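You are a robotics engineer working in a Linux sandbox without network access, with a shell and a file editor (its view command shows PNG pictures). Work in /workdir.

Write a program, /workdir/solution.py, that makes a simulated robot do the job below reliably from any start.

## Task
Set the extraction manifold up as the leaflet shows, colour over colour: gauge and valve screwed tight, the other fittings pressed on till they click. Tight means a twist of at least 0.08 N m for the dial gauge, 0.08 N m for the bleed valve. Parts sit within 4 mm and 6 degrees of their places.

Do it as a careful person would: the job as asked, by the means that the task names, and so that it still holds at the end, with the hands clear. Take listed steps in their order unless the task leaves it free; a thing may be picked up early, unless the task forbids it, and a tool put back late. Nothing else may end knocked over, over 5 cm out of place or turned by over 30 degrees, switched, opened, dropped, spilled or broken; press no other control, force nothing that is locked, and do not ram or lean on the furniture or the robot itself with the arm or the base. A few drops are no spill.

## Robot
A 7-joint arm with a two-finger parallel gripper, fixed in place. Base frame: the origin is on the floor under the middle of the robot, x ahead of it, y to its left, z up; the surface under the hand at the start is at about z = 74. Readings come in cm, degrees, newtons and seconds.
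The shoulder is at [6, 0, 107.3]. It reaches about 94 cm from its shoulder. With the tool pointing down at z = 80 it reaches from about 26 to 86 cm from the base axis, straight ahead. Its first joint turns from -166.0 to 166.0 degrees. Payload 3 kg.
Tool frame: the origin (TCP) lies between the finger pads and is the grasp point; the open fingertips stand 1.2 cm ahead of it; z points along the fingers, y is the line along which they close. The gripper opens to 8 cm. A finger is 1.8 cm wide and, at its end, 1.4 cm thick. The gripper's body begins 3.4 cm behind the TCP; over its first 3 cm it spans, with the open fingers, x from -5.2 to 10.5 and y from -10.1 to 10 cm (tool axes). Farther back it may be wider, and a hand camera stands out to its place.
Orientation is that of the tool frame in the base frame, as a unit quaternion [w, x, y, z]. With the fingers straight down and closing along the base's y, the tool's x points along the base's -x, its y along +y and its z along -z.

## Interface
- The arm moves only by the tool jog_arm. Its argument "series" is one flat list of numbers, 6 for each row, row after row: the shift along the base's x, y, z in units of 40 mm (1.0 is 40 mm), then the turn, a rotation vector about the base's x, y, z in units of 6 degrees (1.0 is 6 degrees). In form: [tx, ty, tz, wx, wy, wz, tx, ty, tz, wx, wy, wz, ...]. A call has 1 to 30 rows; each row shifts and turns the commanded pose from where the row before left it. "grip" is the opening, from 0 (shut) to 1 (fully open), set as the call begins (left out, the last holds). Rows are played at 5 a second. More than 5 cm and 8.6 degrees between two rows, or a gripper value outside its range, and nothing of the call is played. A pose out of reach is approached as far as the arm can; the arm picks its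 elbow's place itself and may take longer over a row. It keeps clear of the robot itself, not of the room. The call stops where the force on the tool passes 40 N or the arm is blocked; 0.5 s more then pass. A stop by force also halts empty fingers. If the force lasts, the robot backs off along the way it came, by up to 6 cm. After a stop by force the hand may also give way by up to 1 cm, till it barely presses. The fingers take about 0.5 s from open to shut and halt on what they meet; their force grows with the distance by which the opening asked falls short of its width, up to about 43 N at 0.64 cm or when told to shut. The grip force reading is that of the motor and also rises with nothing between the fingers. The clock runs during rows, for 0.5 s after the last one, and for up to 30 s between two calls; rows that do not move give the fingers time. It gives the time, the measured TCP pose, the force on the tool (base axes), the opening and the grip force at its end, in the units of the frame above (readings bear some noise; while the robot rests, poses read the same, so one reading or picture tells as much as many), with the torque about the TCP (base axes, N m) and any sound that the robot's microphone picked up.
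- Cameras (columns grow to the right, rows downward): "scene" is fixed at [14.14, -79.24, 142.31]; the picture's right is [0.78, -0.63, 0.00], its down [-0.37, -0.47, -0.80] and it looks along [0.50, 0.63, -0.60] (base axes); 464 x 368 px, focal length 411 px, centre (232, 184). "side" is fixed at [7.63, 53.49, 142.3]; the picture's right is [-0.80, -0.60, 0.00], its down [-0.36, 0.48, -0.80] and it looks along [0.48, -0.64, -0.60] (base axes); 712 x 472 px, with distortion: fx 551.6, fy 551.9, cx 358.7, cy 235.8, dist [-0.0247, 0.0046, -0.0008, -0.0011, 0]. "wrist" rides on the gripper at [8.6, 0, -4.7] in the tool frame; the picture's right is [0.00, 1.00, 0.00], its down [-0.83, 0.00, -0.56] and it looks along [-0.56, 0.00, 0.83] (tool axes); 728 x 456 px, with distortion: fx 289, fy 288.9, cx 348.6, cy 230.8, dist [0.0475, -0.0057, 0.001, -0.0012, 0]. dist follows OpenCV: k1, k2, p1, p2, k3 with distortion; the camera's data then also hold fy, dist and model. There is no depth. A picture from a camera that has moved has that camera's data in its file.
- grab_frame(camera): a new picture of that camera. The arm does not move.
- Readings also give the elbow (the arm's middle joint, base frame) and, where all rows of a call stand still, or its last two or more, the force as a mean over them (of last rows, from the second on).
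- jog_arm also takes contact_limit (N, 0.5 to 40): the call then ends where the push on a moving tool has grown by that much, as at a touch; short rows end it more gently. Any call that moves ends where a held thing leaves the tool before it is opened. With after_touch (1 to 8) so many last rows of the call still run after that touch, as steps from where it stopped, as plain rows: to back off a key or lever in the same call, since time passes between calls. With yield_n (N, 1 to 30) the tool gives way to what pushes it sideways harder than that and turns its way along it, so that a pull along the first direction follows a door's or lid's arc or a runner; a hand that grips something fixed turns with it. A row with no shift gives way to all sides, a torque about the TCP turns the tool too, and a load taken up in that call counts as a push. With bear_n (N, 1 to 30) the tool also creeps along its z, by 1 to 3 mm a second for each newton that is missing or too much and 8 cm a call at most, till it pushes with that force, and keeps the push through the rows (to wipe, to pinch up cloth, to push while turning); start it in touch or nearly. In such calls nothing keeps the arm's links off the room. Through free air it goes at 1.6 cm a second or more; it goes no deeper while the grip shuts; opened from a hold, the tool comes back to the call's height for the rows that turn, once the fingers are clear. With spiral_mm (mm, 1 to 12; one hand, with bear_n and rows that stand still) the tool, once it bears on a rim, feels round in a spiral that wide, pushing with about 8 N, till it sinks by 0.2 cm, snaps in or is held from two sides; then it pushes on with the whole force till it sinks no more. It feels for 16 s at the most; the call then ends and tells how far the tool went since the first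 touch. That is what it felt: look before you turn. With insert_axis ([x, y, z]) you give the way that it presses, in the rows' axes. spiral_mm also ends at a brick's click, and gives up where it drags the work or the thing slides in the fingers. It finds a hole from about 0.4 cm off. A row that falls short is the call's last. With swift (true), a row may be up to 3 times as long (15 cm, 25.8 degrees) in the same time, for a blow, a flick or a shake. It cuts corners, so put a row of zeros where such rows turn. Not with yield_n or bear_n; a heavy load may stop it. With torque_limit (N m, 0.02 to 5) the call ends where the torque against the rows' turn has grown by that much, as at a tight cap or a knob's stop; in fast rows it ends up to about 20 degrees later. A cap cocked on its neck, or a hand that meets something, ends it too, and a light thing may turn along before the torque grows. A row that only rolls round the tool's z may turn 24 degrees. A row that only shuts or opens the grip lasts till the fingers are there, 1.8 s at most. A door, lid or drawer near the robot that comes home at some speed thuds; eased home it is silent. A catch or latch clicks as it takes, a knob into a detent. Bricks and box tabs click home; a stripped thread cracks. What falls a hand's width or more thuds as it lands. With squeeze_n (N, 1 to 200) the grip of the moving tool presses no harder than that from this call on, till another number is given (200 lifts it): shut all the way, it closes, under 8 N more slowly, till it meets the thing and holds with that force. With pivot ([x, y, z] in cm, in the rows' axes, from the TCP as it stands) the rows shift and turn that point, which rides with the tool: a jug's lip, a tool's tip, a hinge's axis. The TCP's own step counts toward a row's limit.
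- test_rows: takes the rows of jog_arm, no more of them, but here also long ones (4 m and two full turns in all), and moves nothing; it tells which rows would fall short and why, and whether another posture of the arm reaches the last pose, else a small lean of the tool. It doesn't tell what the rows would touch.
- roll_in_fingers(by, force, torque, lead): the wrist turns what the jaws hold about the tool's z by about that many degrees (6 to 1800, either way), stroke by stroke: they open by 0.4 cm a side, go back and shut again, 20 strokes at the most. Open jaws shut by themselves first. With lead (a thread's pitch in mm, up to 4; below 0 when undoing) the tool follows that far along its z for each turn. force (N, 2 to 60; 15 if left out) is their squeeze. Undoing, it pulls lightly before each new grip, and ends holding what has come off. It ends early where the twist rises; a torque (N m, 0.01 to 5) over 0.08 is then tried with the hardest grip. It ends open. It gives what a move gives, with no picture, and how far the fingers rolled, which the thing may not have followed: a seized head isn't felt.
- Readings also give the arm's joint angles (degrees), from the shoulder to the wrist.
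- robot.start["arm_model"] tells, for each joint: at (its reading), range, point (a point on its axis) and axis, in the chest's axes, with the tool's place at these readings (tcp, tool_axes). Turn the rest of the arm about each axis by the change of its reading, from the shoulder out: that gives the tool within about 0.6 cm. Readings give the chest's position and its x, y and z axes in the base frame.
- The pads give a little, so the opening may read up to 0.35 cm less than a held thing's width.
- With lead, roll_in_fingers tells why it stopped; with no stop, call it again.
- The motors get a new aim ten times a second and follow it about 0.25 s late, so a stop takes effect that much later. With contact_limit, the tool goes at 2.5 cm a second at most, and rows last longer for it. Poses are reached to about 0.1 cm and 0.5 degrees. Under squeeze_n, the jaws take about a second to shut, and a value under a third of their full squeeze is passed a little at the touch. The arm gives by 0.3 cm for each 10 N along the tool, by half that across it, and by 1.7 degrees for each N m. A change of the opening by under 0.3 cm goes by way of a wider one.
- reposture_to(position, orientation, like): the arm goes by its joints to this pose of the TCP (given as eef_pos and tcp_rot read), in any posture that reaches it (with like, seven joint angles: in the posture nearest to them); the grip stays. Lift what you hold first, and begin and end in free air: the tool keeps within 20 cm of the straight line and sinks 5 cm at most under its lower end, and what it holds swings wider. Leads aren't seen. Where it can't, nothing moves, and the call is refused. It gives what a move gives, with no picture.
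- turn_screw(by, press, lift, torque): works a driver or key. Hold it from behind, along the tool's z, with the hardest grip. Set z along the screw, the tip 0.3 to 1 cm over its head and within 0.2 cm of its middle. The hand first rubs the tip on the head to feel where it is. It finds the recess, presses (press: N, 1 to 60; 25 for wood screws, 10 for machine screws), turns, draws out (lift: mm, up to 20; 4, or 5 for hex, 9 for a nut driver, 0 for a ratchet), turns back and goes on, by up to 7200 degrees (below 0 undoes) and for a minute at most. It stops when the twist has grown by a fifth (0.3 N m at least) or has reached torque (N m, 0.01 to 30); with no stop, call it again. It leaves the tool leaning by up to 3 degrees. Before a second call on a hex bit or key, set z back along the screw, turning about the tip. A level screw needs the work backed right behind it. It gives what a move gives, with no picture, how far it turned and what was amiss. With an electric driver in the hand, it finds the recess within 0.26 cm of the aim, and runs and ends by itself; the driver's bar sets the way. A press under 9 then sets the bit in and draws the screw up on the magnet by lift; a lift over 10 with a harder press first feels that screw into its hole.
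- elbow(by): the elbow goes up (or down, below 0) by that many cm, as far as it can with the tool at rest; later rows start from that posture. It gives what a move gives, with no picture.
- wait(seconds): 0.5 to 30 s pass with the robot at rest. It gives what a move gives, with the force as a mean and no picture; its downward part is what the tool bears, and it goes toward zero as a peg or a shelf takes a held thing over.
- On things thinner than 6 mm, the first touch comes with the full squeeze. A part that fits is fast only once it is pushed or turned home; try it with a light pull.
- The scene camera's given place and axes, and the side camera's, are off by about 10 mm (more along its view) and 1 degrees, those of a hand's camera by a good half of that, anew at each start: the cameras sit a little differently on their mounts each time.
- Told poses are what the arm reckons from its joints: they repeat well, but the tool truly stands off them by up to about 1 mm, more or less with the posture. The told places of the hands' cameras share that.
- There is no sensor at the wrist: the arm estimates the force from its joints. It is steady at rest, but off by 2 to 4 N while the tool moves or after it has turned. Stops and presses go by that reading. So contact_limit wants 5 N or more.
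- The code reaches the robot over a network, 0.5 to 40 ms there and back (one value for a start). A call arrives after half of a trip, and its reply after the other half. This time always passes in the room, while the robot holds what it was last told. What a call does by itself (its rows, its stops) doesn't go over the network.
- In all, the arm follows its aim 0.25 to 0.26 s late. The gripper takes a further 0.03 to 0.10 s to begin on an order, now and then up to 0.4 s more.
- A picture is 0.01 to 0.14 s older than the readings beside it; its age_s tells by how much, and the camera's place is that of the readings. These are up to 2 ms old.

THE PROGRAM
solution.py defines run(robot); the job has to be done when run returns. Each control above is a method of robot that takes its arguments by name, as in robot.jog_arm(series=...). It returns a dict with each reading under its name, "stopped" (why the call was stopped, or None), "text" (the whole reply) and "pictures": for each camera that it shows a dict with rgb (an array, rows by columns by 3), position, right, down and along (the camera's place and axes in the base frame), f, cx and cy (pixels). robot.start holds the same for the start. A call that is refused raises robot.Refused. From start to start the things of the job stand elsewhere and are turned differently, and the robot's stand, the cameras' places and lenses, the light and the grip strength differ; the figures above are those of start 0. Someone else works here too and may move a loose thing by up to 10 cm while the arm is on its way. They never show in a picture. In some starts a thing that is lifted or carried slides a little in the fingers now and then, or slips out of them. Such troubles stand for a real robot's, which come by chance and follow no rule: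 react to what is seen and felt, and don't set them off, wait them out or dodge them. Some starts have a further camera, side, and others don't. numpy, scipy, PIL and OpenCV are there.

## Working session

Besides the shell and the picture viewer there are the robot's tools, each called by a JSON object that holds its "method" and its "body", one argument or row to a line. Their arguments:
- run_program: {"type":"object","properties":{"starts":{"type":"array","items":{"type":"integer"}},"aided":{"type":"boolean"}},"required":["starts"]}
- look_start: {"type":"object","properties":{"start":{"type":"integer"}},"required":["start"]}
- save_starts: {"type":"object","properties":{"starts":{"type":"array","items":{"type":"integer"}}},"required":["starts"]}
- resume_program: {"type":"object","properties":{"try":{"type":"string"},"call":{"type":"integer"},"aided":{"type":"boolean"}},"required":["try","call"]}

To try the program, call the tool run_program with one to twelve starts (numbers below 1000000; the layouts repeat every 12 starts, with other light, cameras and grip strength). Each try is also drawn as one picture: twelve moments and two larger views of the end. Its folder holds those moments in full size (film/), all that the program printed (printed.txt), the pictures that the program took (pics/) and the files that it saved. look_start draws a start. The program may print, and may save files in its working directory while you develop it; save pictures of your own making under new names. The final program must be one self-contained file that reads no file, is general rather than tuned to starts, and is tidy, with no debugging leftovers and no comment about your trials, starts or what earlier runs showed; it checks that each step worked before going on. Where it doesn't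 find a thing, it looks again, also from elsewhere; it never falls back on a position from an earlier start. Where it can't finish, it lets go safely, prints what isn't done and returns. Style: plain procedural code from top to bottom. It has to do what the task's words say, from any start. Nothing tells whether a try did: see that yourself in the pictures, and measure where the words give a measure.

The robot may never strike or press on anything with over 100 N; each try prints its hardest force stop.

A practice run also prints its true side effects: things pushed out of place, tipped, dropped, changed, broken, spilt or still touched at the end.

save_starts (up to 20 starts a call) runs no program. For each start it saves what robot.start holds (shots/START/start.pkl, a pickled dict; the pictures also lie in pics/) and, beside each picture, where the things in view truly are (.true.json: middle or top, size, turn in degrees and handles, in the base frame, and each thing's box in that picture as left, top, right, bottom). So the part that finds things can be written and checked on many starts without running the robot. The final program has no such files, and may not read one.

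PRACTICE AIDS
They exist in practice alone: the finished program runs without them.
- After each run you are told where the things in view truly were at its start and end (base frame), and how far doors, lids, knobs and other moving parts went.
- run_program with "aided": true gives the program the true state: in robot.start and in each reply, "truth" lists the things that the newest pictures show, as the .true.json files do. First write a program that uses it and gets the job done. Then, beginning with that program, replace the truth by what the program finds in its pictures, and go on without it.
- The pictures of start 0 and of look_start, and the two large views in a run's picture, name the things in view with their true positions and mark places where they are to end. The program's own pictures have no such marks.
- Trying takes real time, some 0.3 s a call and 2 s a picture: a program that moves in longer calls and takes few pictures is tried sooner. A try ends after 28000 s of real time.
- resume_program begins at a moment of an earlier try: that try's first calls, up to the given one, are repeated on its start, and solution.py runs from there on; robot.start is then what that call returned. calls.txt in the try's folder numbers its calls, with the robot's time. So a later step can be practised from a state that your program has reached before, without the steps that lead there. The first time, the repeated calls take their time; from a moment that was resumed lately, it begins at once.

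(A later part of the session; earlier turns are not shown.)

```bash
cd /workdir && cat src/g_look.py
```

```text
# ---------------------------------------------------------------- finding things

ON_BENCH = (1, 1, 0.1, 0.15, 0.15, 4)
IN_SLOT = (0.3, 0.3, 0.05, 2, 2, 3)
BORNE_OUT, FAINT = 0.45, 0.2
OUTLOOKS = [pose((x, y, z), DOWN) for x, y, z in
            ((46, -24, 105), (62, -24, 105), (60, 12, 105), (40, 6, 104), (34, -34, 104), (48, -6, 112))]


def look():
    picture = arm.robot.grab_frame(camera="wrist")["pictures"]["wrist"]
    view = make_view(picture, arm.opening)
    if arm.held:
        arm.held.pose = tool_of(view) @ arm.hold
    return view


def look_from(tool, **options):
    travel(within_reach(tool), **options)
    return look()


def look_down_from(tool, **options):
    return look_from(raised(tool, max(0, aloft(tool)[2, 3] - tool[2, 3])), **options)


def riders(thing):
    """Everything that rests on or in the thing, directly or not."""
    direct = [other for other in world.things if other.base is thing]
    return direct + [rider for other in direct for rider in riders(other)]


def base_of(thing):
    return base_of(thing.base) if thing.base else thing


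def put(thing, where):
    """Gives the thing a new pose; what rests on it goes along."""
    shift = where if thing.pose is None else where @ inverse(thing.pose)
    for rider in riders(thing):
        rider.pose = where @ rider.slot if rider.pose is None else shift @ rider.pose
    thing.pose = where


def contents(thing):
    """The parts that stand in a tray or stand: they say more about its place than its own grey edges."""
    return riders(thing) if thing.name in ("tray", "stand") else []


def solids_of(thing):
    rows = [thing.solids]
    if thing.name == "gasket" and thing.base is None and thing is not arm.held:
        rows.append(GASKET_SHADOW)
    for part in contents(thing):
        rows.append(part.solids + np.r_[0, part.slot[:3, 3], part.slot[2, 3], 0, 0, 0, 0])
        if part.name.endswith("cartridge"):  # it leans in its hole
            rows[-1][:, 8] = 0
    return np.vstack(rows)


def colour_share(part, view, where):
    """How much the picture shows the part's colour, if the part were at this pose."""
    _, x, y, z0, z1, radius, _, paint, _ = next(s for s in part.solids if PAINTS[int(s[7])] in COLOURS)
    points = block((x - radius / 2, x + radius / 2), (y - radius / 2, y + radius / 2), (z0, z1), 0.3)
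    return sample(likeness(view, PAINTS[int(paint)]), pixels_of(view, apply(where, points))[None]).mean()


def sort_by_colour(thing, view, where):
    """Reads from the picture which colour stands in which slot of a tray or stand at this pose."""
    for kind in ("stopcock", "tube", "cartridge"):
        parts = [part for part in contents(thing) if part.name.endswith(kind)]
        slots = [part.slot for part in parts]
        shares = [colour_share(part, view, where @ slot) for part in parts for slot in slots]
        shares = np.reshape(shares, (len(parts), len(parts))) + 0.1 * np.eye(len(parts))
        for i, j in zip(*linear_sum_assignment(-shares)):
            if i != j:
                parts[i].slot, parts[i].pose = slots[j], None if thing.pose is None else thing.pose @ slots[j]


def fitted(thing, view, where, slack=None, reaches=(10, 6, 4, 3, 2)):
    """The thing's pose near where, as the picture shows it, and how well the picture bears that out."""
    trial = make_thing(thing.name, solids_of(thing), where, thing.slack if slack is None else slack)
    groups = fit([trial], [view], others(thing, *contents(thing)), reaches)
    return trial.pose, support_of(groups[0]) if groups else 0


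def seen(thing, view, slack=None, least=BORNE_OUT):
    """Tells whether the picture shows the thing about where it is expected, and refines its pose."""
    where, support = fitted(thing, view, thing.pose, slack)
    if support > BORNE_OUT:
        put(thing, where)
    return support > least


def candidates(thing, view):
    """The places in the picture where the thing may stand, facing the robot more or less."""
    camera = camera_of(view)
    ahead = camera[:2, 3] + 22 * camera[:2, 2] / max(np.linalg.norm(camera[:2, 2]), 0.3)
    area = np.maximum(ahead - 36, (24, -60)), np.minimum(ahead + 36, (100, 45))
    level = world.level if thing.base is None else thing.pose[2, 3]
    mask = uncovered(view, [fingers_in(view)] + others(base_of(thing), *riders(base_of(thing))))
    solids = solids_of(thing).copy()
    if contents(thing):
        solids[np.isin(solids[:, 7], [PAINTS.index(c) for c in COLOURS]), 7] = PAINTS.index("colour")
    marks = marks_of([make_thing(thing.name, solids, thing.lean)])
    found = search(view, marks, level, area, range(-165, -14, 3), mask)
    found = [where @ thing.lean for score, where in found if score > 0.2]
    return [where for where in found if sample(mask, pixels_of(view, apply(where, solids[:, 1:4]))[None]).mean() > 0.75]


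def spotted(thing, view):
    """Searches the whole picture for the thing. What it rests on is taken to have moved with it."""
    fits, places = [], candidates(thing, view)
    if contents(thing):  # the rows look much the same when shifted by one slot
        places += [where @ pose((shift, 0, 0)) for where in places[:1] for shift in (-4.4, 4.4)]
    for where in places:
        sort_by_colour(thing, view, where)
        fits.append(fitted(thing, view, where))
    where, support = max(fits, key=lambda result: result[1], default=(None, 0))
    if support > BORNE_OUT + 0.1:
        base = base_of(thing)
        sort_by_colour(thing, view, where)
        put(base, where if base is thing else where @ inverse(thing.pose) @ base.pose)
    return support > BORNE_OUT + 0.1


def search_bench(thing):
    """Looks for the thing from one place after another, the nearest first."""
    near = OUTLOOKS[0] if thing.pose is None else thing.pose @ pose((0, -12, 0))
    for outlook in sorted(OUTLOOKS, key=lambda m: np.linalg.norm(m[:2, 3] - near[:2, 3])):
        view = look_down_from(outlook)
        if spotted(thing, view):
            return view
    raise Trouble(f"the {thing.name} is nowhere to be seen")


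def stays(thing, view):
    """Finds a big thing anew, from elsewhere if need be. Tells whether it is still where it was."""
    before = thing.pose
    if not (seen(thing, view) or spotted(thing, view)):
        search_bench(thing)
    return close(before, thing.pose, 0.8, 4)


def aimed_at(point, yaw, lean, distance):
    """The tool pose, in a thing's frame, from which the camera looks at this point."""
    camera = hand_pose((0, 0, 0), yaw, lean) @ TOLD_MOUNT
    return hand_pose(np.subtract(point, camera[:3, 3] + distance * camera[:3, 2]), yaw, lean)


def calibrated(lid):
    """Finds where the camera really sits on the hand, from pictures of the lid taken from several sides."""
    rig.correction, lid.slack = np.eye(4), (2, 2, 2, 2, 2, 4)
    views = [search_bench(lid)]
    start = lid.pose = flat_pose(*lid.pose[:2, 3], world.level, yaw_of(lid.pose))
    lid.slack = (2, 2, 0.5, 0.3, 0.3, 4)
    fit([lid], views, reaches=(16, 10, 6, 3), calibrate=True)
    for yaw, lean, distance in ((0, 0, 26), (-55, 12, 23), (0, 22, 25), (55, -5, 21), (100, -20, 21), (90, 15, 23)):
        view = look_from(start @ aimed_at((0, -1, 3.8), yaw, lean, distance))
        where, support = fitted(lid, view, lid.pose, (1, 1, 1, 1, 1, 2), (16, 10, 6, 3, 2))
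        if support < BORNE_OUT:
            return False
        view.offset = inverse(camera_of(view)) @ lid.pose @ inverse(where) @ camera_of(view)
        views.append(view)
        fit([lid], views, reaches=(3, 2), calibrate=True)
    if any(np.linalg.norm(view.offset[:3, 3]) > 0.15 for view in views):
        return False
    lid.slack, world.level = ON_BENCH, lid.pose[2, 3]
    return True


def survey(lid):
    """Calibrates the camera and finds everything that stands on the bench."""
    if not any(calibrated(lid) for _ in range(3)):
        raise Trouble("the camera could not be calibrated")
    for outlook in OUTLOOKS[1:4] + OUTLOOKS:
        missing = [thing for thing in world.things if thing.pose is None and thing.base is None]
        if not missing:
            return
        view = look_from(outlook)
        for thing in missing:
            spotted(thing, view)
    missing = [thing.name for thing in world.things if thing.pose is None and thing.base is None]
    if missing:
        raise Trouble(f"not found: {', '.join(missing)}")
```

```bash
cd /workdir && cat src/h_job.py
```

```text
# ---------------------------------------------------------------- the steps of the leaflet

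def add(name, solids, base=None, slot=(0, 0, 0)):
    thing = make_thing(name, solids, None, IN_SLOT if base else ON_BENCH)
    thing.base, thing.slot = base, pose(slot)
    world.things.append(thing)
    return thing


def holds_at(point, yaws, leans=(0, 7, 14, 21)):
    """Tool poses on a part, the plainest first."""
    return [hand_pose(point, yaw, lean) for lean in leans for yaw in yaws]


def make_step(part, way, holder, seat, depth, grasps, width, opening, ends=None, release=None, squeeze=200):
    """seat: the part's place in its holder's frame; depth: how far it goes in on the way there.
    width: its thickness where it is grasped; opening, release: that of the fingers before and after.
    ends, for a round part: the ways that the hand may be turned on the holder."""
    return Record(part=part, way=way, holder=holder, seat=pose(seat), depth=depth, grasps=grasps, width=width,
                  point=grasps[0][:3, 3], opening=opening, ends=ends, release=release or opening, squeeze=squeeze,
                  big=part.base is None)


def leaflet_steps():
    """Lists the things on the bench, and what is to be done with them in the leaflet's order."""
    lid, rack, gasket, tank = add("lid", LID), add("rack", RACK), add("gasket", GASKET), add("tank", TANK)
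    tray, stand, leaflet = add("tray", TRAY), add("stand", STAND), add("leaflet", LEAFLET)
    leaflet.lean = pose(rot=turn("x", -LEAFLET_LEAN))
    leaflet.slack = slack_about(leaflet.lean, (1, 1, 0.2, 1, 0.2, 4))
    any_way, outward = (0, 90, -90, 45, -45), (0, 20, -20, 40, -40)

    steps = [make_step(rack, lower, tank, (0, 0, 1.0), 10.4, holds_at((0, 1.35, 8.7), (90, -90)), 0.99, 3.4,
                       release=2.4)]
    for colour, x in zip(("red", "green", "blue", "yellow"), (-6.6, -2.2, 2.2, 6.6)):
        part = add(f"{colour} tube", tube(colour), stand, (x, 2.4, 0.6))
        steps.append(make_step(part, drop_in, rack, (ROW_X[colour], ROW_Y, 0.35), 4.3, holds_at((0, 0, 8.2), outward),
                               1.56, 2.8, (0,), release=1.9, squeeze=20))
    steps.append(make_step(gasket, hook_over, tank, (0, 0, 10.8), 0.6, holds_at((2.5, -5.0, 1.8), (90,)), 1.21, 3.4,
                           release=2.4))
    steps.append(make_step(lid, hook_in, gasket, (0, 0, -1.6), 2.65, holds_at((-0.25, 0.95, 5.35), (90, -90)), 0.99,
                           1.9, release=1.6))
    steps.append(make_step(add("gauge", GAUGE, tray, (-7.8, 2.7, 1.2)), screw, lid, (-7.2, 2.8, 3.8), 0.8,
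                           holds_at((0, 0, 3.1), any_way, (0,)), 4.05, 5.5, outward, squeeze=30))
    steps.append(make_step(add("valve", VALVE, tray, (0, 2.7, 1.2)), screw, lid, (3.4, 2.8, 3.8), 0.8,
                           holds_at((0, 0, 3.5), any_way, (0,)), 2.31, 3.6, outward, squeeze=30))
    nipple = add("nipple", NIPPLE, tray, (4.4, 2.7, 1.2))
    nipple.slack = (0.04, 0.04, 0.03, 0.3, 0.3, 1)
    steps.append(make_step(nipple, press, lid, (8.4, 2.8, 3.9), 0.7, holds_at((0, 0, 3.1), any_way), 1.34, 2.8,
                           any_way, release=2.2))
    for name, y, x in (("left stopper", -2.7, -8.0), ("right stopper", 2.7, 8.0)):
        steps.append(make_step(add(name, STOPPER, tray, (8.8, y, 1.3)), press, lid, (x, ROW_Y, 3.9), 0.7,
                               holds_at((0, 0, 2.15), any_way), 1.12, 2.8, any_way, release=1.9))
    for colour, x in zip(COLOURS, (-8.8, -4.4, 0, 4.4)):
        part = add(f"{colour} stopcock", stopcock(colour), tray, (x, -2.7, 1.3))
        part.slack = (0.3, 0.3, 0.05, 1, 1, 0.2)
        grasps = holds_at((0, 0, 3.6), (0,), (0, 7)) + holds_at((0, 0, 4.25), (90, -90, 60, -60))
        steps.append(make_step(part, press, lid, (ROW_X[colour], ROW_Y, 3.9), 0.7, grasps, 1.14, 2.4, release=1.55))
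    for colour, x in zip(COLOURS, (-6.6, -2.2, 2.2, 6.6)):
        part = add(f"{colour} cartridge", cartridge(colour), stand, (x, -2.4, 0.6))
        steps.append(make_step(part, press, lid, (ROW_X[colour], ROW_Y, 7.2), 0.7, holds_at((0, 0, 5.6), outward),
                               1.45, 3.3, (90, -90), release=3.0))
    return steps


# ---------------------------------------------------------------- picking a part up

HOVER = 4.5
IN_HAND = (0.3, 0.05, 0.2, 0.5, 4, 3)


def upright(thing, point):
    """The thing's pose, set upright about one of its points."""
    return flat_pose(*apply(thing.pose, point), yaw_of(thing.pose)) @ pose(np.negative(point))


def seat_of(step, spin=0):
    return upright(step.holder, step.seat[:3, 3]) @ step.seat @ flat_pose(0, 0, 0, spin)


def best_spin(step, grasp):
    """The turn of the part in its seat that leaves the hand enough room, or else the most, and that room."""
    yaw = np.degrees(np.arctan2(-grasp[1, 1], -grasp[0, 1]))
    spins = [end - yaw for end in step.ends] if step.ends else [0]
    rooms = [min(0.3, room_at(seat_of(step, spin) @ grasp, step.release, step.part)) for spin in spins]
    return spins[int(np.argmax(rooms - 0.02 * np.arange(len(rooms))))], max(rooms)


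def best_grasp(step):
    """The plainest grasp that leaves enough room at both ends of the way, or else the one that leaves most."""
    where = upright(step.part, step.point)
    rooms = [min(0.3, room_at(where @ grasp, step.opening, step.part)) + best_spin(step, grasp)[1]
             for grasp in step.grasps]
    return step.grasps[int(np.argmax(rooms - 0.015 * np.arange(len(rooms))))]


def still_there(part, view):
    """Finds the part anew. Tells whether it is still where it was."""
    before = part.pose
    if part.base is None:
        return stays(part, view)
    sort_by_colour(part.base, view, part.base.pose)
    if not seen(part.base, view):
        spotted(part.base, view)
    if seen(part, view, least=FAINT):
        return close(before, part.pose, 0.8, 10)
    if stays(part.base, view):
        raise Trouble(f"the {part.name} is not in its place on the {part.base.name}")
    return False


def pick(step):
    part = step.part
    for _ in range(4):
        grasp = best_grasp(step)
        if (still_there(part, look_down_from(upright(part, step.point) @ grasp, grip=step.opening / 8))
                and still_there(part, look_from(raised(upright(part, step.point) @ grasp, HOVER)))):
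            break
    else:
        raise Trouble(f"the {part.name} does not stay in one place")
    target = upright(part, step.point) @ grasp
    travel(raised(target, HOVER - 1))
    if move(target, pace=1, contact_limit=10) or not close(arm.pose, target, 0.35, 2):
        raise Trouble(f"the fingers did not get round the {part.name}")
    set_fingers(0, step.squeeze)
    if abs(arm.opening - step.width) > 0.25:
        found = arm.opening
        set_fingers(step.opening)
        raise Trouble(f"the fingers closed to {found} cm, which is not the {part.name}")
    arm.held, arm.width, arm.hold, part.base = part, arm.opening, inverse(grasp), None
    move(raised(target, 3), pace=1.5)
    check_hold(step, look())
    move(raised(target, 8), pace=2.5)


def check_hold(step, view):
    """Measures how the part sits in the fingers: it may have slid or swivelled between them.
    On a small part, slight changes are the picture's own error."""
    part, tool = arm.held, tool_of(view)
    slack = slack_about(arm.hold, IN_HAND if step.big else (0.06, 0.1, 0.4, 0.05, 2, 3))
    where, support = fitted(part, view, part.pose, slack)
    if support < 0.55:
        for drop in 0.5, 1.0, -0.5:
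            other, better = fitted(part, view, raised(part.pose, -drop), slack)
            if better > max(support + 0.2, 0.6):
                where, support = other, better
    if support > BORNE_OUT:
        change = difference(np.eye(4), inverse(tool) @ where @ inverse(arm.hold))
        if not step.big:
            change[abs(change) < (0.2, np.inf, 0.17, np.inf, 3, 2.5)] = 0
        arm.hold = step_pose(change) @ arm.hold
        part.pose = tool @ arm.hold


# ---------------------------------------------------------------- bringing it to its place

def sharpness(thing, tool, view):
    """How well a picture from this tool pose would tell the thing's place, in the worst direction."""
    view = Record(**{**vars(view), "told": tool @ TOLD_MOUNT})
    load = make_thing("load", arm.held.solids, tool @ arm.hold)
    edges = visible_edges(view, thing, others(arm.held) + [load])
    if len(edges.points) < 10:
        return 0
    slopes = edge_errors(edges)[1][:, [0, 1, 5]] * (1, 1, 6)
    return np.linalg.eigvalsh(slopes.T @ slopes)[0]


def clear_sight(thing, above, view):
    """A tool pose near above from which the load does not hide the thing."""
    shifts = [thing.pose[:3, :3] @ (x, y, z) for x in (0, 8) for y in range(-24, 13, 4) for z in (0, 6, 12)]
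    tools = [pose(shift) @ above for shift in shifts]
    tools = [tool for tool in tools if np.hypot(*tool[:2, 3]) > 34 and overreach(tool) < 0]
    return max(tools, key=lambda tool: sharpness(thing, tool, view), default=above)


def bring(step):
    """Holds the part just above its seat, and returns the seat as a close picture shows it."""
    part = step.part
    landmark = next((rider for rider in riders(step.holder) if rider.name == "rack"), step.holder)
    view = look()
    for _ in range(4):
        spin = best_spin(step, inverse(arm.hold))[0]
        above = aloft(seat_of(step, spin) @ inverse(arm.hold))
        if not stays(landmark, look_from(clear_sight(landmark, above, view) if step.big else above)):
            continue
        view = look_from(raised(seat_of(step, spin) @ inverse(arm.hold), step.depth + 1.2))
        check_hold(step, view)
        if step.big:
            seen(step.holder, view, (0.1, 0.1, 0.03, 0.1, 0.1, 0.4))
            return seat_of(step, spin)
        if stays(landmark, view):
            return seat_of(step, spin)
    raise Trouble(f"the {step.holder.name} does not stay in one place")


def sink(step, seat, force, beyond):
    """Lowers the part toward its seat till it meets something. Returns how far above the seat it is then."""
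    target = seat @ inverse(arm.hold)
    travel(raised(target, step.depth + 0.4))
    move(raised(target, -beyond), pace=0.4 if step.depth > 2 else 0.2, contact_limit=force)
    return arm.held.pose[2, 3] - seat[2, 3]


def feel_in(step, seat, force, beyond):
    """Lowers the part into the opening. Where it meets the rim, it tries beside that point, chiefly in the
    direction in which a part can slide between the fingers. Returns how far above the seat it ends."""
    axes = turn("z", yaw_of(seat @ inverse(arm.hold)))
    pitch = 0.18 if step.big else 0.25
    for shift in ((0, 0), (1, 0), (-1, 0), (0, 0.8), (0, -0.8), (2, 0), (-2, 0)):
        height = sink(step, pose(axes @ (*shift, 0) * pitch) @ seat, force, beyond)
        if height < min(step.depth - 0.25, 1.2) or step.way is press and "snap" in arm.told:
            return height
    raise Trouble(f"the {step.part.name} does not go into its place")


def let_go(step):
    part, arm.held = arm.held, None
    set_fingers(step.release)
    part.base = step.holder
    move(raised(arm.aim, HOVER), pace=1.5)


def lower(step, seat):
    feel_in(step, seat, 15, 0.25)
    let_go(step)


def tipped(seat, corner, outward, height, tilts):
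    """The tool pose that holds the part tipped down toward its front right corner."""
    tilt = pose(corner, turn("y", tilts[0]) @ turn("x", tilts[1])) @ pose(np.negative(corner))
    return seat @ pose((outward[0], -outward[1], height)) @ tilt @ inverse(arm.hold)


def hook_over(step, seat):
    """The gasket's lip has only 1 mm to spare round the tank, so it is hooked over one corner first,
    drawn up against the two walls there, and then laid flat."""
    corner = (10.6, -5.35, 0)
    travel(tipped(seat, corner, (0.4, 0.4), 1.2, (1.5, 3)))
    for outward, height, tilts in ((0.4, 0.15, (1.5, 3)), (-0.25, 0.15, (1.5, 3)), (-0.25, 0.25, (0, 0))):
        move(tipped(seat, corner, (outward, outward), height, tilts), pace=0.2, contact_limit=12)
    middle = arm.held.pose @ pose((0.12, -0.12, 0)) @ inverse(arm.hold)
    move(middle, raised(middle, -0.4), pace=0.1, contact_limit=8)
    if arm.held.pose[2, 3] - seat[2, 3] > 0.4:
        raise Trouble("the gasket does not go over the rim")
    let_go(step)


def hook_in(step, seat):
    """The lid's legs have as little to spare inside the tank. One leg goes in and is drawn to the end wall,
    then the second; both are drawn to the front wall, and then the other two clear the back."""
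    corner = (8.9, -3.65, 0)
    travel(tipped(seat, corner, (-0.35, -0.35), 3.2, (3.5, 9)))
    for outward, tilts in (((-0.35, -0.35), (3.5, 9)), ((0.17, -0.35), (3.5, 9)), ((0.17, -0.35), (0, 9)),
                           ((0.05, 0.25), (0, 9)), ((0.05, 0.3), (0, 0))):
        move(tipped(seat, corner, outward, 1.7, tilts), pace=0.2, contact_limit=14)
    move(tipped(seat, corner, (0, 0.1), 1.0, (0, 0)), pace=0.2, contact_limit=14)
    move(tipped(seat, corner, (0, 0.1), -0.25, (0, 0)), pace=0.3, contact_limit=15)
    if arm.held.pose[2, 3] - seat[2, 3] > 0.4:
        raise Trouble("the lid does not go into the tank")
    let_go(step)


def drop_in(step, seat):
    """The fingers have no room between the tubes, so the last few mm are left to the tube's weight."""
    feel_in(step, seat, 13, -0.45)
    let_go(step)


def press(step, seat):
    arm.told = ""
    height = feel_in(step, seat, 14, 0.5)
    if "snap" not in arm.told:
        move(raised(arm.pose, -1.0), pace=0.15, contact_limit=25)
    if "snap" not in arm.told:
        raise Trouble(f"the {step.part.name} did not click, {height:.2f} cm above its seat")
    move(raised(arm.pose, 0.03))
    let_go(step)


def screw(step, seat):
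    feel_in(step, seat, 8, 0.0)
    part, arm.held = arm.held, None
    part.base, part.pose = step.holder, seat
    arm.told = ""
    for _ in range(3):
        note(arm.robot.roll_in_fingers(by=1800, force=15, torque=0.12, lead=1.0))
        arm.aim = arm.pose
        if "rose to the torque" in arm.told:
            break
    else:
        raise Trouble(f"the {part.name} does not get tight")
    move(raised(arm.aim, HOVER), pace=1.5)


def check_seated(step, seat):
    part = step.part
    part.pose = seat
    view = look_from(raised(seat @ hand_pose(step.point), 10)) if step.big else look()
    slack = (0.3, 0.3, 0.3, 2, 2, 2) if step.big else (0.05, 0.05, 0.4, 1, 1, 3)
    if not seen(part, view, slack, BORNE_OUT if step.big else FAINT) and not (step.way is drop_in and colour_share(part, view, seat) > 0.6):
        raise Trouble(f"the {part.name} is not to be seen in its place")
    if not close(seat, part.pose, 0.45, 5):
        raise Trouble(f"the {part.name} is off its place")


def mount(step):
    for _ in range(3):
        try:
            if arm.held is None:
                pick(step)
            seat = bring(step)
            step.way(step, seat)
            check_seated(step, seat)
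            return
        except Trouble as trouble:
            print(f"Once more: {trouble}.")
            if step.part.base is step.holder:
                return
    raise Trouble(f"the {step.part.name} could not be put in its place")


def run(robot):
    arm.robot = robot
    note(robot.start)
    arm.aim = arm.pose
    steps = leaflet_steps()
    try:
        survey(world.things[0])
        while steps:
            mount(steps[0])
            steps.pop(0)
    except Trouble as trouble:
        print(f"Stopped: {trouble}. Not done: {', '.join(step.part.name for step in steps)}.")
    move(within_reach(aloft(arm.aim)))
```

```bash
cd /workdir && cat dev/log.py dev/goon.py dev/lib.py dev/ev.py dev/embed.py dev/resume.py dev/mk.sh dev/show.sh dev/sub.py dev/t20.py dev/t23.py; ls runs | tail -30
```

```text
# ---- development logging
import time as _time, re as _re
np.set_printoptions(precision=2,suppress=True,linewidth=220)
_LOG=open('log.txt','w'); _S=Record(n=0,t=0,truth={},last={})
def L(*a): print(f'[{_S.n}|{_S.t:.0f}]',*a,file=_LOG,flush=True)
_NAMES={'manifold tank':'tank','collection rack':'rack','tank gasket':'gasket','manifold lid':'lid','dial gauge':'gauge','bleed valve':'valve','hose nipple':'nipple','port stopper':'stopper'}
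class _Proxy:
    Refused=Exception
    def __init__(s,r): s.r=r; s.start=r.start; s.Refused=r.Refused
    def __getattr__(s,k):
        f=getattr(s.r,k)
        def g(**kw):
            r=f(**kw); _S.n+=1; _S.t=r.get('time',_S.t)
            tx=r.get('text','')
            heard=_re.findall(r'heard[^\n]*',tx)
            if r.get('stopped') or heard or k=='roll_in_fingers' or 'spiral_mm' in kw: L('  ',k,r.get('stopped'),heard,'F',r.get('contact_force'),'w',r.get('grip_width'),_re.findall(r'fingers rolled[^\n]*',tx))
            if 'spiral_mm' in kw or (arm.held and abs(r.get('grip_width',arm.width)-arm.width)>0.08): L('TEXT',tx.replace('\n',' | '))
            if 'truth' in r and k=='grab_frame':
                _S.truth={}
                for t in r['truth']:
                    n=_NAMES.get(t['name'],t['name'].replace(' banded','')); _S.truth.setdefault(n,[]).append(t)
                    if n!='stopper':
                        o=_S.last.get(n)
                        if o and not (arm.held and arm.held.name==n) and np.linalg.norm(np.subtract(o['centre'],t['centre']))>0.6: L('   TRUTH',n,o['centre'],o['yaw'],'->',t['centre'],t['yaw'],t['tilt'])
                        _S.last[n]=t
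            return r
        return g
def _err(thing,where):
    ts=_S.truth.get(thing.name if 'stopper' not in thing.name else 'stopper')
    if not ts: return ''
    t=min(ts,key=lambda t:np.linalg.norm(np.subtract(t['centre'],where[:3,3])))
    c=apply(where,(0,-0.6 if 'stopcock' in thing.name else 0,t['size'][2]/2))
    return f"err {(c-t['centre'])@where[:3,:3]} yaw {wrap(yaw_of(where)-t['yaw']):.1f} tilt {tilt_of(where):.1f}/{t['tilt']}"
_fitted=fitted
def fitted(thing,view,where,*a,**k):
    p,s=_fitted(thing,view,where,*a,**k)
    if not(thing.name in ('tray','stand') and s>0.6 and np.linalg.norm(difference(where,p)[:3])<0.3): L(f'   {sys._getframe(2).f_code.co_name[:10]} fit {thing.name} {s:.2f} d',difference(where,p),_err(thing,p))
    return p,s
import sys
def _wrap(name):
    f=globals()[name]
    def g(*a,**k):
        what=getattr(getattr(a[0],'part',a[0]),'name','') if a else ''
        if name in ('mount','search_bench','calibrated'): L(name,what)
        try: r=f(*a,**k)
        except Trouble as e: L(' !',name,what,e); raise
        if name=='best_grasp': L('  grasp heading',round(heading(a[0].part.pose@r)),'lean',round(180-tilt_of(r)),'room',round(room_at(upright(a[0].part,a[0].point)@r,a[0].opening,a[0].part),2),best_spin(a[0],r))
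        if name=='sink': L('  sink',round(r,2),'lateral',difference(a[1],arm.held.pose)[:2])
        if name in('hook_in','hook_over'): L('  hooked',difference(a[1],a[0].part.pose))
        if name=='pick': L('  picked w',arm.width)
        if name=='calibrated': L('  ',r,difference(np.eye(4),rig.correction),world.level)
        return r
    globals()[name]=g
for _n in ('mount','pick','bring','sink','search_bench','calibrated','best_grasp','check_seated','hook_in','hook_over'): _wrap(_n)
_run=run
def run(robot):
    t0=_time.process_time(); _run(_Proxy(robot)); L('end cpu',_time.process_time()-t0)
import pickle as _pk
_STATES=open('states.pkl','wb')
_look=look
def look():
    v=_look()
    _pk.dump((_S.n,dict(things={t.name:(t.pose,t.slot,t.base.name if t.base else None) for t in world.things},held=arm.held.name if arm.held else None,hold=arm.hold,corr=rig.correction,gain=rig.gain,opening=arm.opening,level=world.level,truth=_S.truth)),_STATES); _STATES.flush()
    return v
_mount=mount
def mount(step):
    try: _mount(step)
    except Trouble as e:
        print('SKIP',step.part.name)
        if step.big: raise
        if arm.held: arm.held=None; set_fingers(4)
        step.part.pose=pose((0,300,0)); step.part.base=None
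_sb=search_bench
def search_bench(thing):
    if thing.name not in ('lid','rack','gasket','tank','tray','stand'): raise Trouble('lost')
    return _sb(thing)
import glob, pickle, json, sys
_src=''.join(open(f).read() for f in sorted(glob.glob('/workdir/src/*.py')))
exec(compile(_src,'solution','exec'),globals())
np.set_printoptions(precision=3,suppress=True,linewidth=220)
def overlay(view,groups,k=2,crop=True,pad=15):
    im=np.clip(view.image[...,::-1]*1.15,0,255).astype(np.uint8)
    im=cv2.resize(im,None,fx=k,fy=k,interpolation=cv2.INTER_CUBIC); allp=[]
    for e in groups:
        if e.view is not view: continue
        px=project(view,apply(inverse(camera_of(view))@e.thing.pose,e.points)); err=edge_errors(e)[0]; allp.append(px)
        for p,r,t in zip(px,err,e.trust):
            c=(255,0,255) if t==0 else (0,255,0) if abs(r)<0.6 else (0,255,255) if abs(r)<1.2 else (0,0,255)
            cv2.circle(im,tuple(np.round(((p+.5)*k-.5)*16).astype(int)),16,c,-1,cv2.LINE_AA,4)
    if crop and allp:
        a=np.vstack(allp); x0,y0=np.maximum((a.min(0)-pad)*k,0).astype(int); x1,y1=((a.max(0)+pad)*k).astype(int); im=im[y0:y1,x0:x1]
    return np.ascontiguousarray(im[::-1,::-1])
def sheet(ims,fn,width=1500,labels=None):
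    rows=[[]]; w=0
    for i,im in enumerate(ims):
        im=np.ascontiguousarray(im[:,:width])
        if labels: cv2.putText(im,str(labels[i]),(4,16),0,0.5,(0,255,255),1)
        if w+im.shape[1]>width: rows.append([]); w=0
        rows[-1].append(im); w+=im.shape[1]
    out=[]
    for r in rows:
        h=max(i.shape[0] for i in r); c=np.zeros((h,width,3),np.uint8); x=0
        for i in r: c[:i.shape[0],x:x+i.shape[1]]=i; x+=i.shape[1]
        out.append(c)
    cv2.imwrite(fn,np.vstack(out))
def refine_dims(groups,name_filter=None):
    """least-squares change of each solid's dims, for each model"""
    acc={}
    for e in groups:
        err,by,_=edge_errors(e); g=by[:,:3]; key=e.thing.name.split(':')[0]
        for i in np.unique(e.owners):
            m=e.owners==i; s=e.thing.solids[i]; P=e.points[m]; G=g[m]
            a=(P[:,0]-s[1])/s[5]; b=(P[:,1]-s[2])/s[6]; t=(P[:,2]-s[3])/(s[4]-s[3])
            if s[0]==1: J=np.c_[G[:,0],G[:,1],G[:,2]*(1-t),G[:,2]*t,(G[:,0]*a+G[:,1]*b)/2,0*a]
            else: J=np.c_[G[:,0],G[:,1],G[:,2]*(1-t),G[:,2]*t,G[:,0]*a/2,G[:,1]*b/2]
            acc.setdefault((key,i),[s,[],[],[]]); A=acc[(key,i)]; A[1].append(J); A[2].append(err[m]); A[3].append(e.trust[m])
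    for (key,i),(s,J,r,t) in acc.items():
        if name_filter and key not in name_filter: continue
        J=np.vstack(J); r=np.concatenate(r); t=np.concatenate(t); x=np.zeros(6)
        for it in range(10):
            w=t/(1+((r+J@x)/0.7)**2)**2; x=-np.linalg.solve(J.T@(J*w[:,None])+np.eye(6)*10,J.T@(w*r))
        cur=np.r_[s[1:5],2*s[5],2*s[6]]
        print(f'{key:10s}{i:3d} {PAINTS[int(s[7])]:7s} n={len(r):4d} ok={(t>0).mean():.2f}',(cur+x).round(2),' d',x.round(2),' rms',np.sqrt((w*(r+J@x)**2).sum()/(w.sum()+1e-9)).round(2))
def load_pic(fn):
    d=json.load(open(fn+'.json')); d['rgb']=cv2.imread(fn+'.png')[...,::-1]; return d
def states(run):
    out={}; f=open(f'runs/{run}/states.pkl','rb')
    try:
        while 1: n,s=pickle.load(f); out[n]=s
    except EOFError: return out
def restore(run,n,S=None):
    S=S or states(run); s=S[n]; fn=sorted(glob.glob(f'runs/{run}/pics/*_wrist.png'),key=lambda f:int(f.split('/')[-1].split('_')[0]))[1+list(S).index(n)][:-4]; world.things=[]; steps=leaflet_steps(); T={t.name:t for t in world.things}
    for k,(p,sl,b) in s['things'].items(): T[k].pose,T[k].slot,T[k].base=p,sl,T.get(b)
    arm.held=T.get(s['held']); arm.hold=s['hold']; rig.correction=s['corr']; rig.gain=s['gain']; world.level=s['level']
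    return make_view(load_pic(fn),s['opening']),T,s['truth']
def show_fit(thing,view,slack=None,k=3,where=None,**kw):
    trial=make_thing(thing.name,solids_of(thing),thing.pose if where is None else where,thing.slack if slack is None else slack)
    g=fit([trial],[view],others(thing,*contents(thing)),**kw)
    print(thing.name,round(support_of(g[0]),2) if g else None,difference(thing.pose,trial.pose))
    return overlay(view,g,k)
import sys,re,numpy as np
L=open(f'/workdir/runs/{sys.argv[1]}/log.txt').read().splitlines(); W=int(sys.argv[2]) if len(sys.argv)>2 else 150
cur=None; sinks=0; out=[]
for l in L:
    m=re.match(r'\[(\d+)\|\d+\] mount (.*)',l)
    if m: cur=m[2]; sinks=0; continue
    show=' ! ' in l or 'thud' in l or 'pop' in l or 'crack' in l or 'left the tool' in l or '40 N' in l or ('search_bench' in l and cur) or ' * ' in l
    if 'TEXT' in l: show=False
    if ' sink ' in l: sinks+=1; show=sinks in(2,7)
    m=re.search(r'TRUTH (.*?) \[',l)
    if m and m[1]!=cur: show=True
    m=re.search(r'(pick|bring|check_seat|stays|still_ther) fit (.*?) (\d\.\d\d) d \[(.*?)\]',l)
    if m:
        d=np.array(m[4].split(),float); s=float(m[3])
        if m[1] in('pick','bring','check_seat') and m[2]==cur and (s<0.35 or abs(d[:3]).max()>0.28 or abs(d[3:]).max()>3): show=True
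        if m[1] in('stays','still_ther') and (s<0.45 or abs(d[:3]).max()>0.5): show=True
    m=re.search(r'room (-?[\d.]+)',l)
    if m and float(m[1])<-0.3: show=True
    if show: out.append(re.sub(r'\s+',' ',re.sub(r'jog_arm stopped in row \d*: the force on the tool changed.*tool got','touch',l.replace('np.float64','')))[:W]+f' <{cur}>')
print('\n'.join(out[:int(sys.argv[3]) if len(sys.argv)>3 else 14])+(f'\n..{len(out)} lines' if len(out)>14 else ''))
import pickle,base64,zlib,sys
run,n=sys.argv[1],int(sys.argv[2])
f=open(f'/workdir/runs/{run}/states.pkl','rb'); S={}
try:
    while 1: k,s=pickle.load(f); S[k]=s
except EOFError: pass
s=S[n]; s.pop('truth'); open('/workdir/dev/state.py','w').write("\nimport base64,zlib\n_N=%d\n_STATE=_pk.loads(zlib.decompress(base64.b64decode(%r)))\n"%(n,base64.b64encode(zlib.compress(pickle.dumps(s)))))


def resume_state(robot):
    """restores the program's world as it was at look n of a run"""
    s=_STATE; n=_N; arm.robot=_Proxy(robot); steps=leaflet_steps(); T={t.name:t for t in world.things}
    for k,(p,sl,b) in s['things'].items(): T[k].pose,T[k].slot,T[k].base=p,sl,T.get(b)
    rig.correction=s['corr']; rig.gain=s['gain']; world.level=s['level']; _S.n=n
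    arm.held=T.get(s['held']); arm.hold=s['hold']
    note(arm.robot.wait(seconds=0.5)); arm.aim=arm.pose; arm.width=arm.opening
    return {st.part.name:st for st in steps},T
def tru(name):
    look(); t=_S.truth.get(name,[{}])[0]; return t.get('centre'),t.get('yaw'),t.get('tilt')
def rest_force():
    r=arm.robot.wait(seconds=0.5); return np.array(r['contact_force']),np.array(r['moment'])
#!/bin/bash
cd /workdir; cat src/*.py "$@" > solution.py
#!/bin/bash
# usage: show.sh run  -> compact log
grep -v -e 'fit stand' -e 'survey fit' -e ' g fit lid' -e 'search_ben fit' /workdir/runs/$1/log.txt | sed -e 's/jog_arm stopped in row [0-9]*: the force on the tool changed.*tool got/touch/' -e 's/np.float64//g' -e 's/  */ /g' | cut -c1-${2:-150}
def sub(p,a,b):
    p='/workdir/'+p; s=open(p).read(); assert s.count(a)==1,(p,a,s.count(a)); open(p,'w').write(s.replace(a,b))
def between(p,a,b,new):
    p='/workdir/'+p; s=open(p).read(); i=s.index(a); j=s.index(b,i) if b else len(s); open(p,'w').write(s[:i]+new+s[j:])
import sys; sys.path.insert(0,'dev')
from lib import *
def crop(view,thing,k=5,pad=22):
    px=pixels_of(view,corners_of(thing).reshape(-1,3)); x0,y0=np.maximum(px.min(0)-pad,0).astype(int); x1,y1=(px.max(0)+pad).astype(int)
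    im=np.clip(view.image[y0:y1,x0:x1,::-1]*1.3,0,255).astype(np.uint8)
    return np.ascontiguousarray(cv2.resize(im,None,fx=k,fy=k,interpolation=cv2.INTER_CUBIC)[::-1,::-1])
if __name__=='__main__':
    ims=[];lab=[]
    for run,n,name in (('019_start1',222,'nipple'),('019_start1',228,'nipple'),('019_start1',230,'nipple'),('019_start1',251,'nipple'),('019_start1',272,'nipple'),('019_start1',293,'nipple'),('019_start5',111,'yellow tube'),('019_start3',216,'valve'),('019_start3',220,'valve'),('019_start5',203,'valve')):
        S=states(run); n=min(S,key=lambda k:abs(k-n)); S2=S
        v,T,tr=restore(run,n,S); t=T[name]
        if name=='nipple': t.pose=T['tray'].pose@t.slot
        ims.append(crop(v,t,3)); lab.append(f'{run[-1]} {n}')
    sheet(ims,'o.png',1500,lab)
import sys; sys.path.insert(0,'dev')
from lib import *
run=sys.argv[1]; S=states(run); ims=[]; lab=[]
for a in sys.argv[2:]:
    n,name=a.split(':'); n=min(S,key=lambda k:abs(k-int(n))); v,T,tr=restore(run,n,S); t=T[name.replace('_',' ')]
    im=show_fit(t,v,slack_about(arm.hold,(0.06,0.1,0.4,0.05,2,3)) if t is arm.held else None,k=2 if len(t.solids)>6 or contents(t) else 3,reaches=(10,6,4,3,2)); ims.append(im); lab.append(a)
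sheet(ims,'o.png',1500,lab)
014_start10
015_start0
015_start10
016_start0
016_start10
017_start10
018_start0
019_start1
019_start2
019_start3
019_start4
019_start5
019_start6
020_start1
020_start2
020_start3
020_start5
021_start5
022_start12
022_start13
022_start14
022_start15
022_start16
022_start17
022_start18
022_start19
022_start20
022_start21
022_start22
022_start23
```

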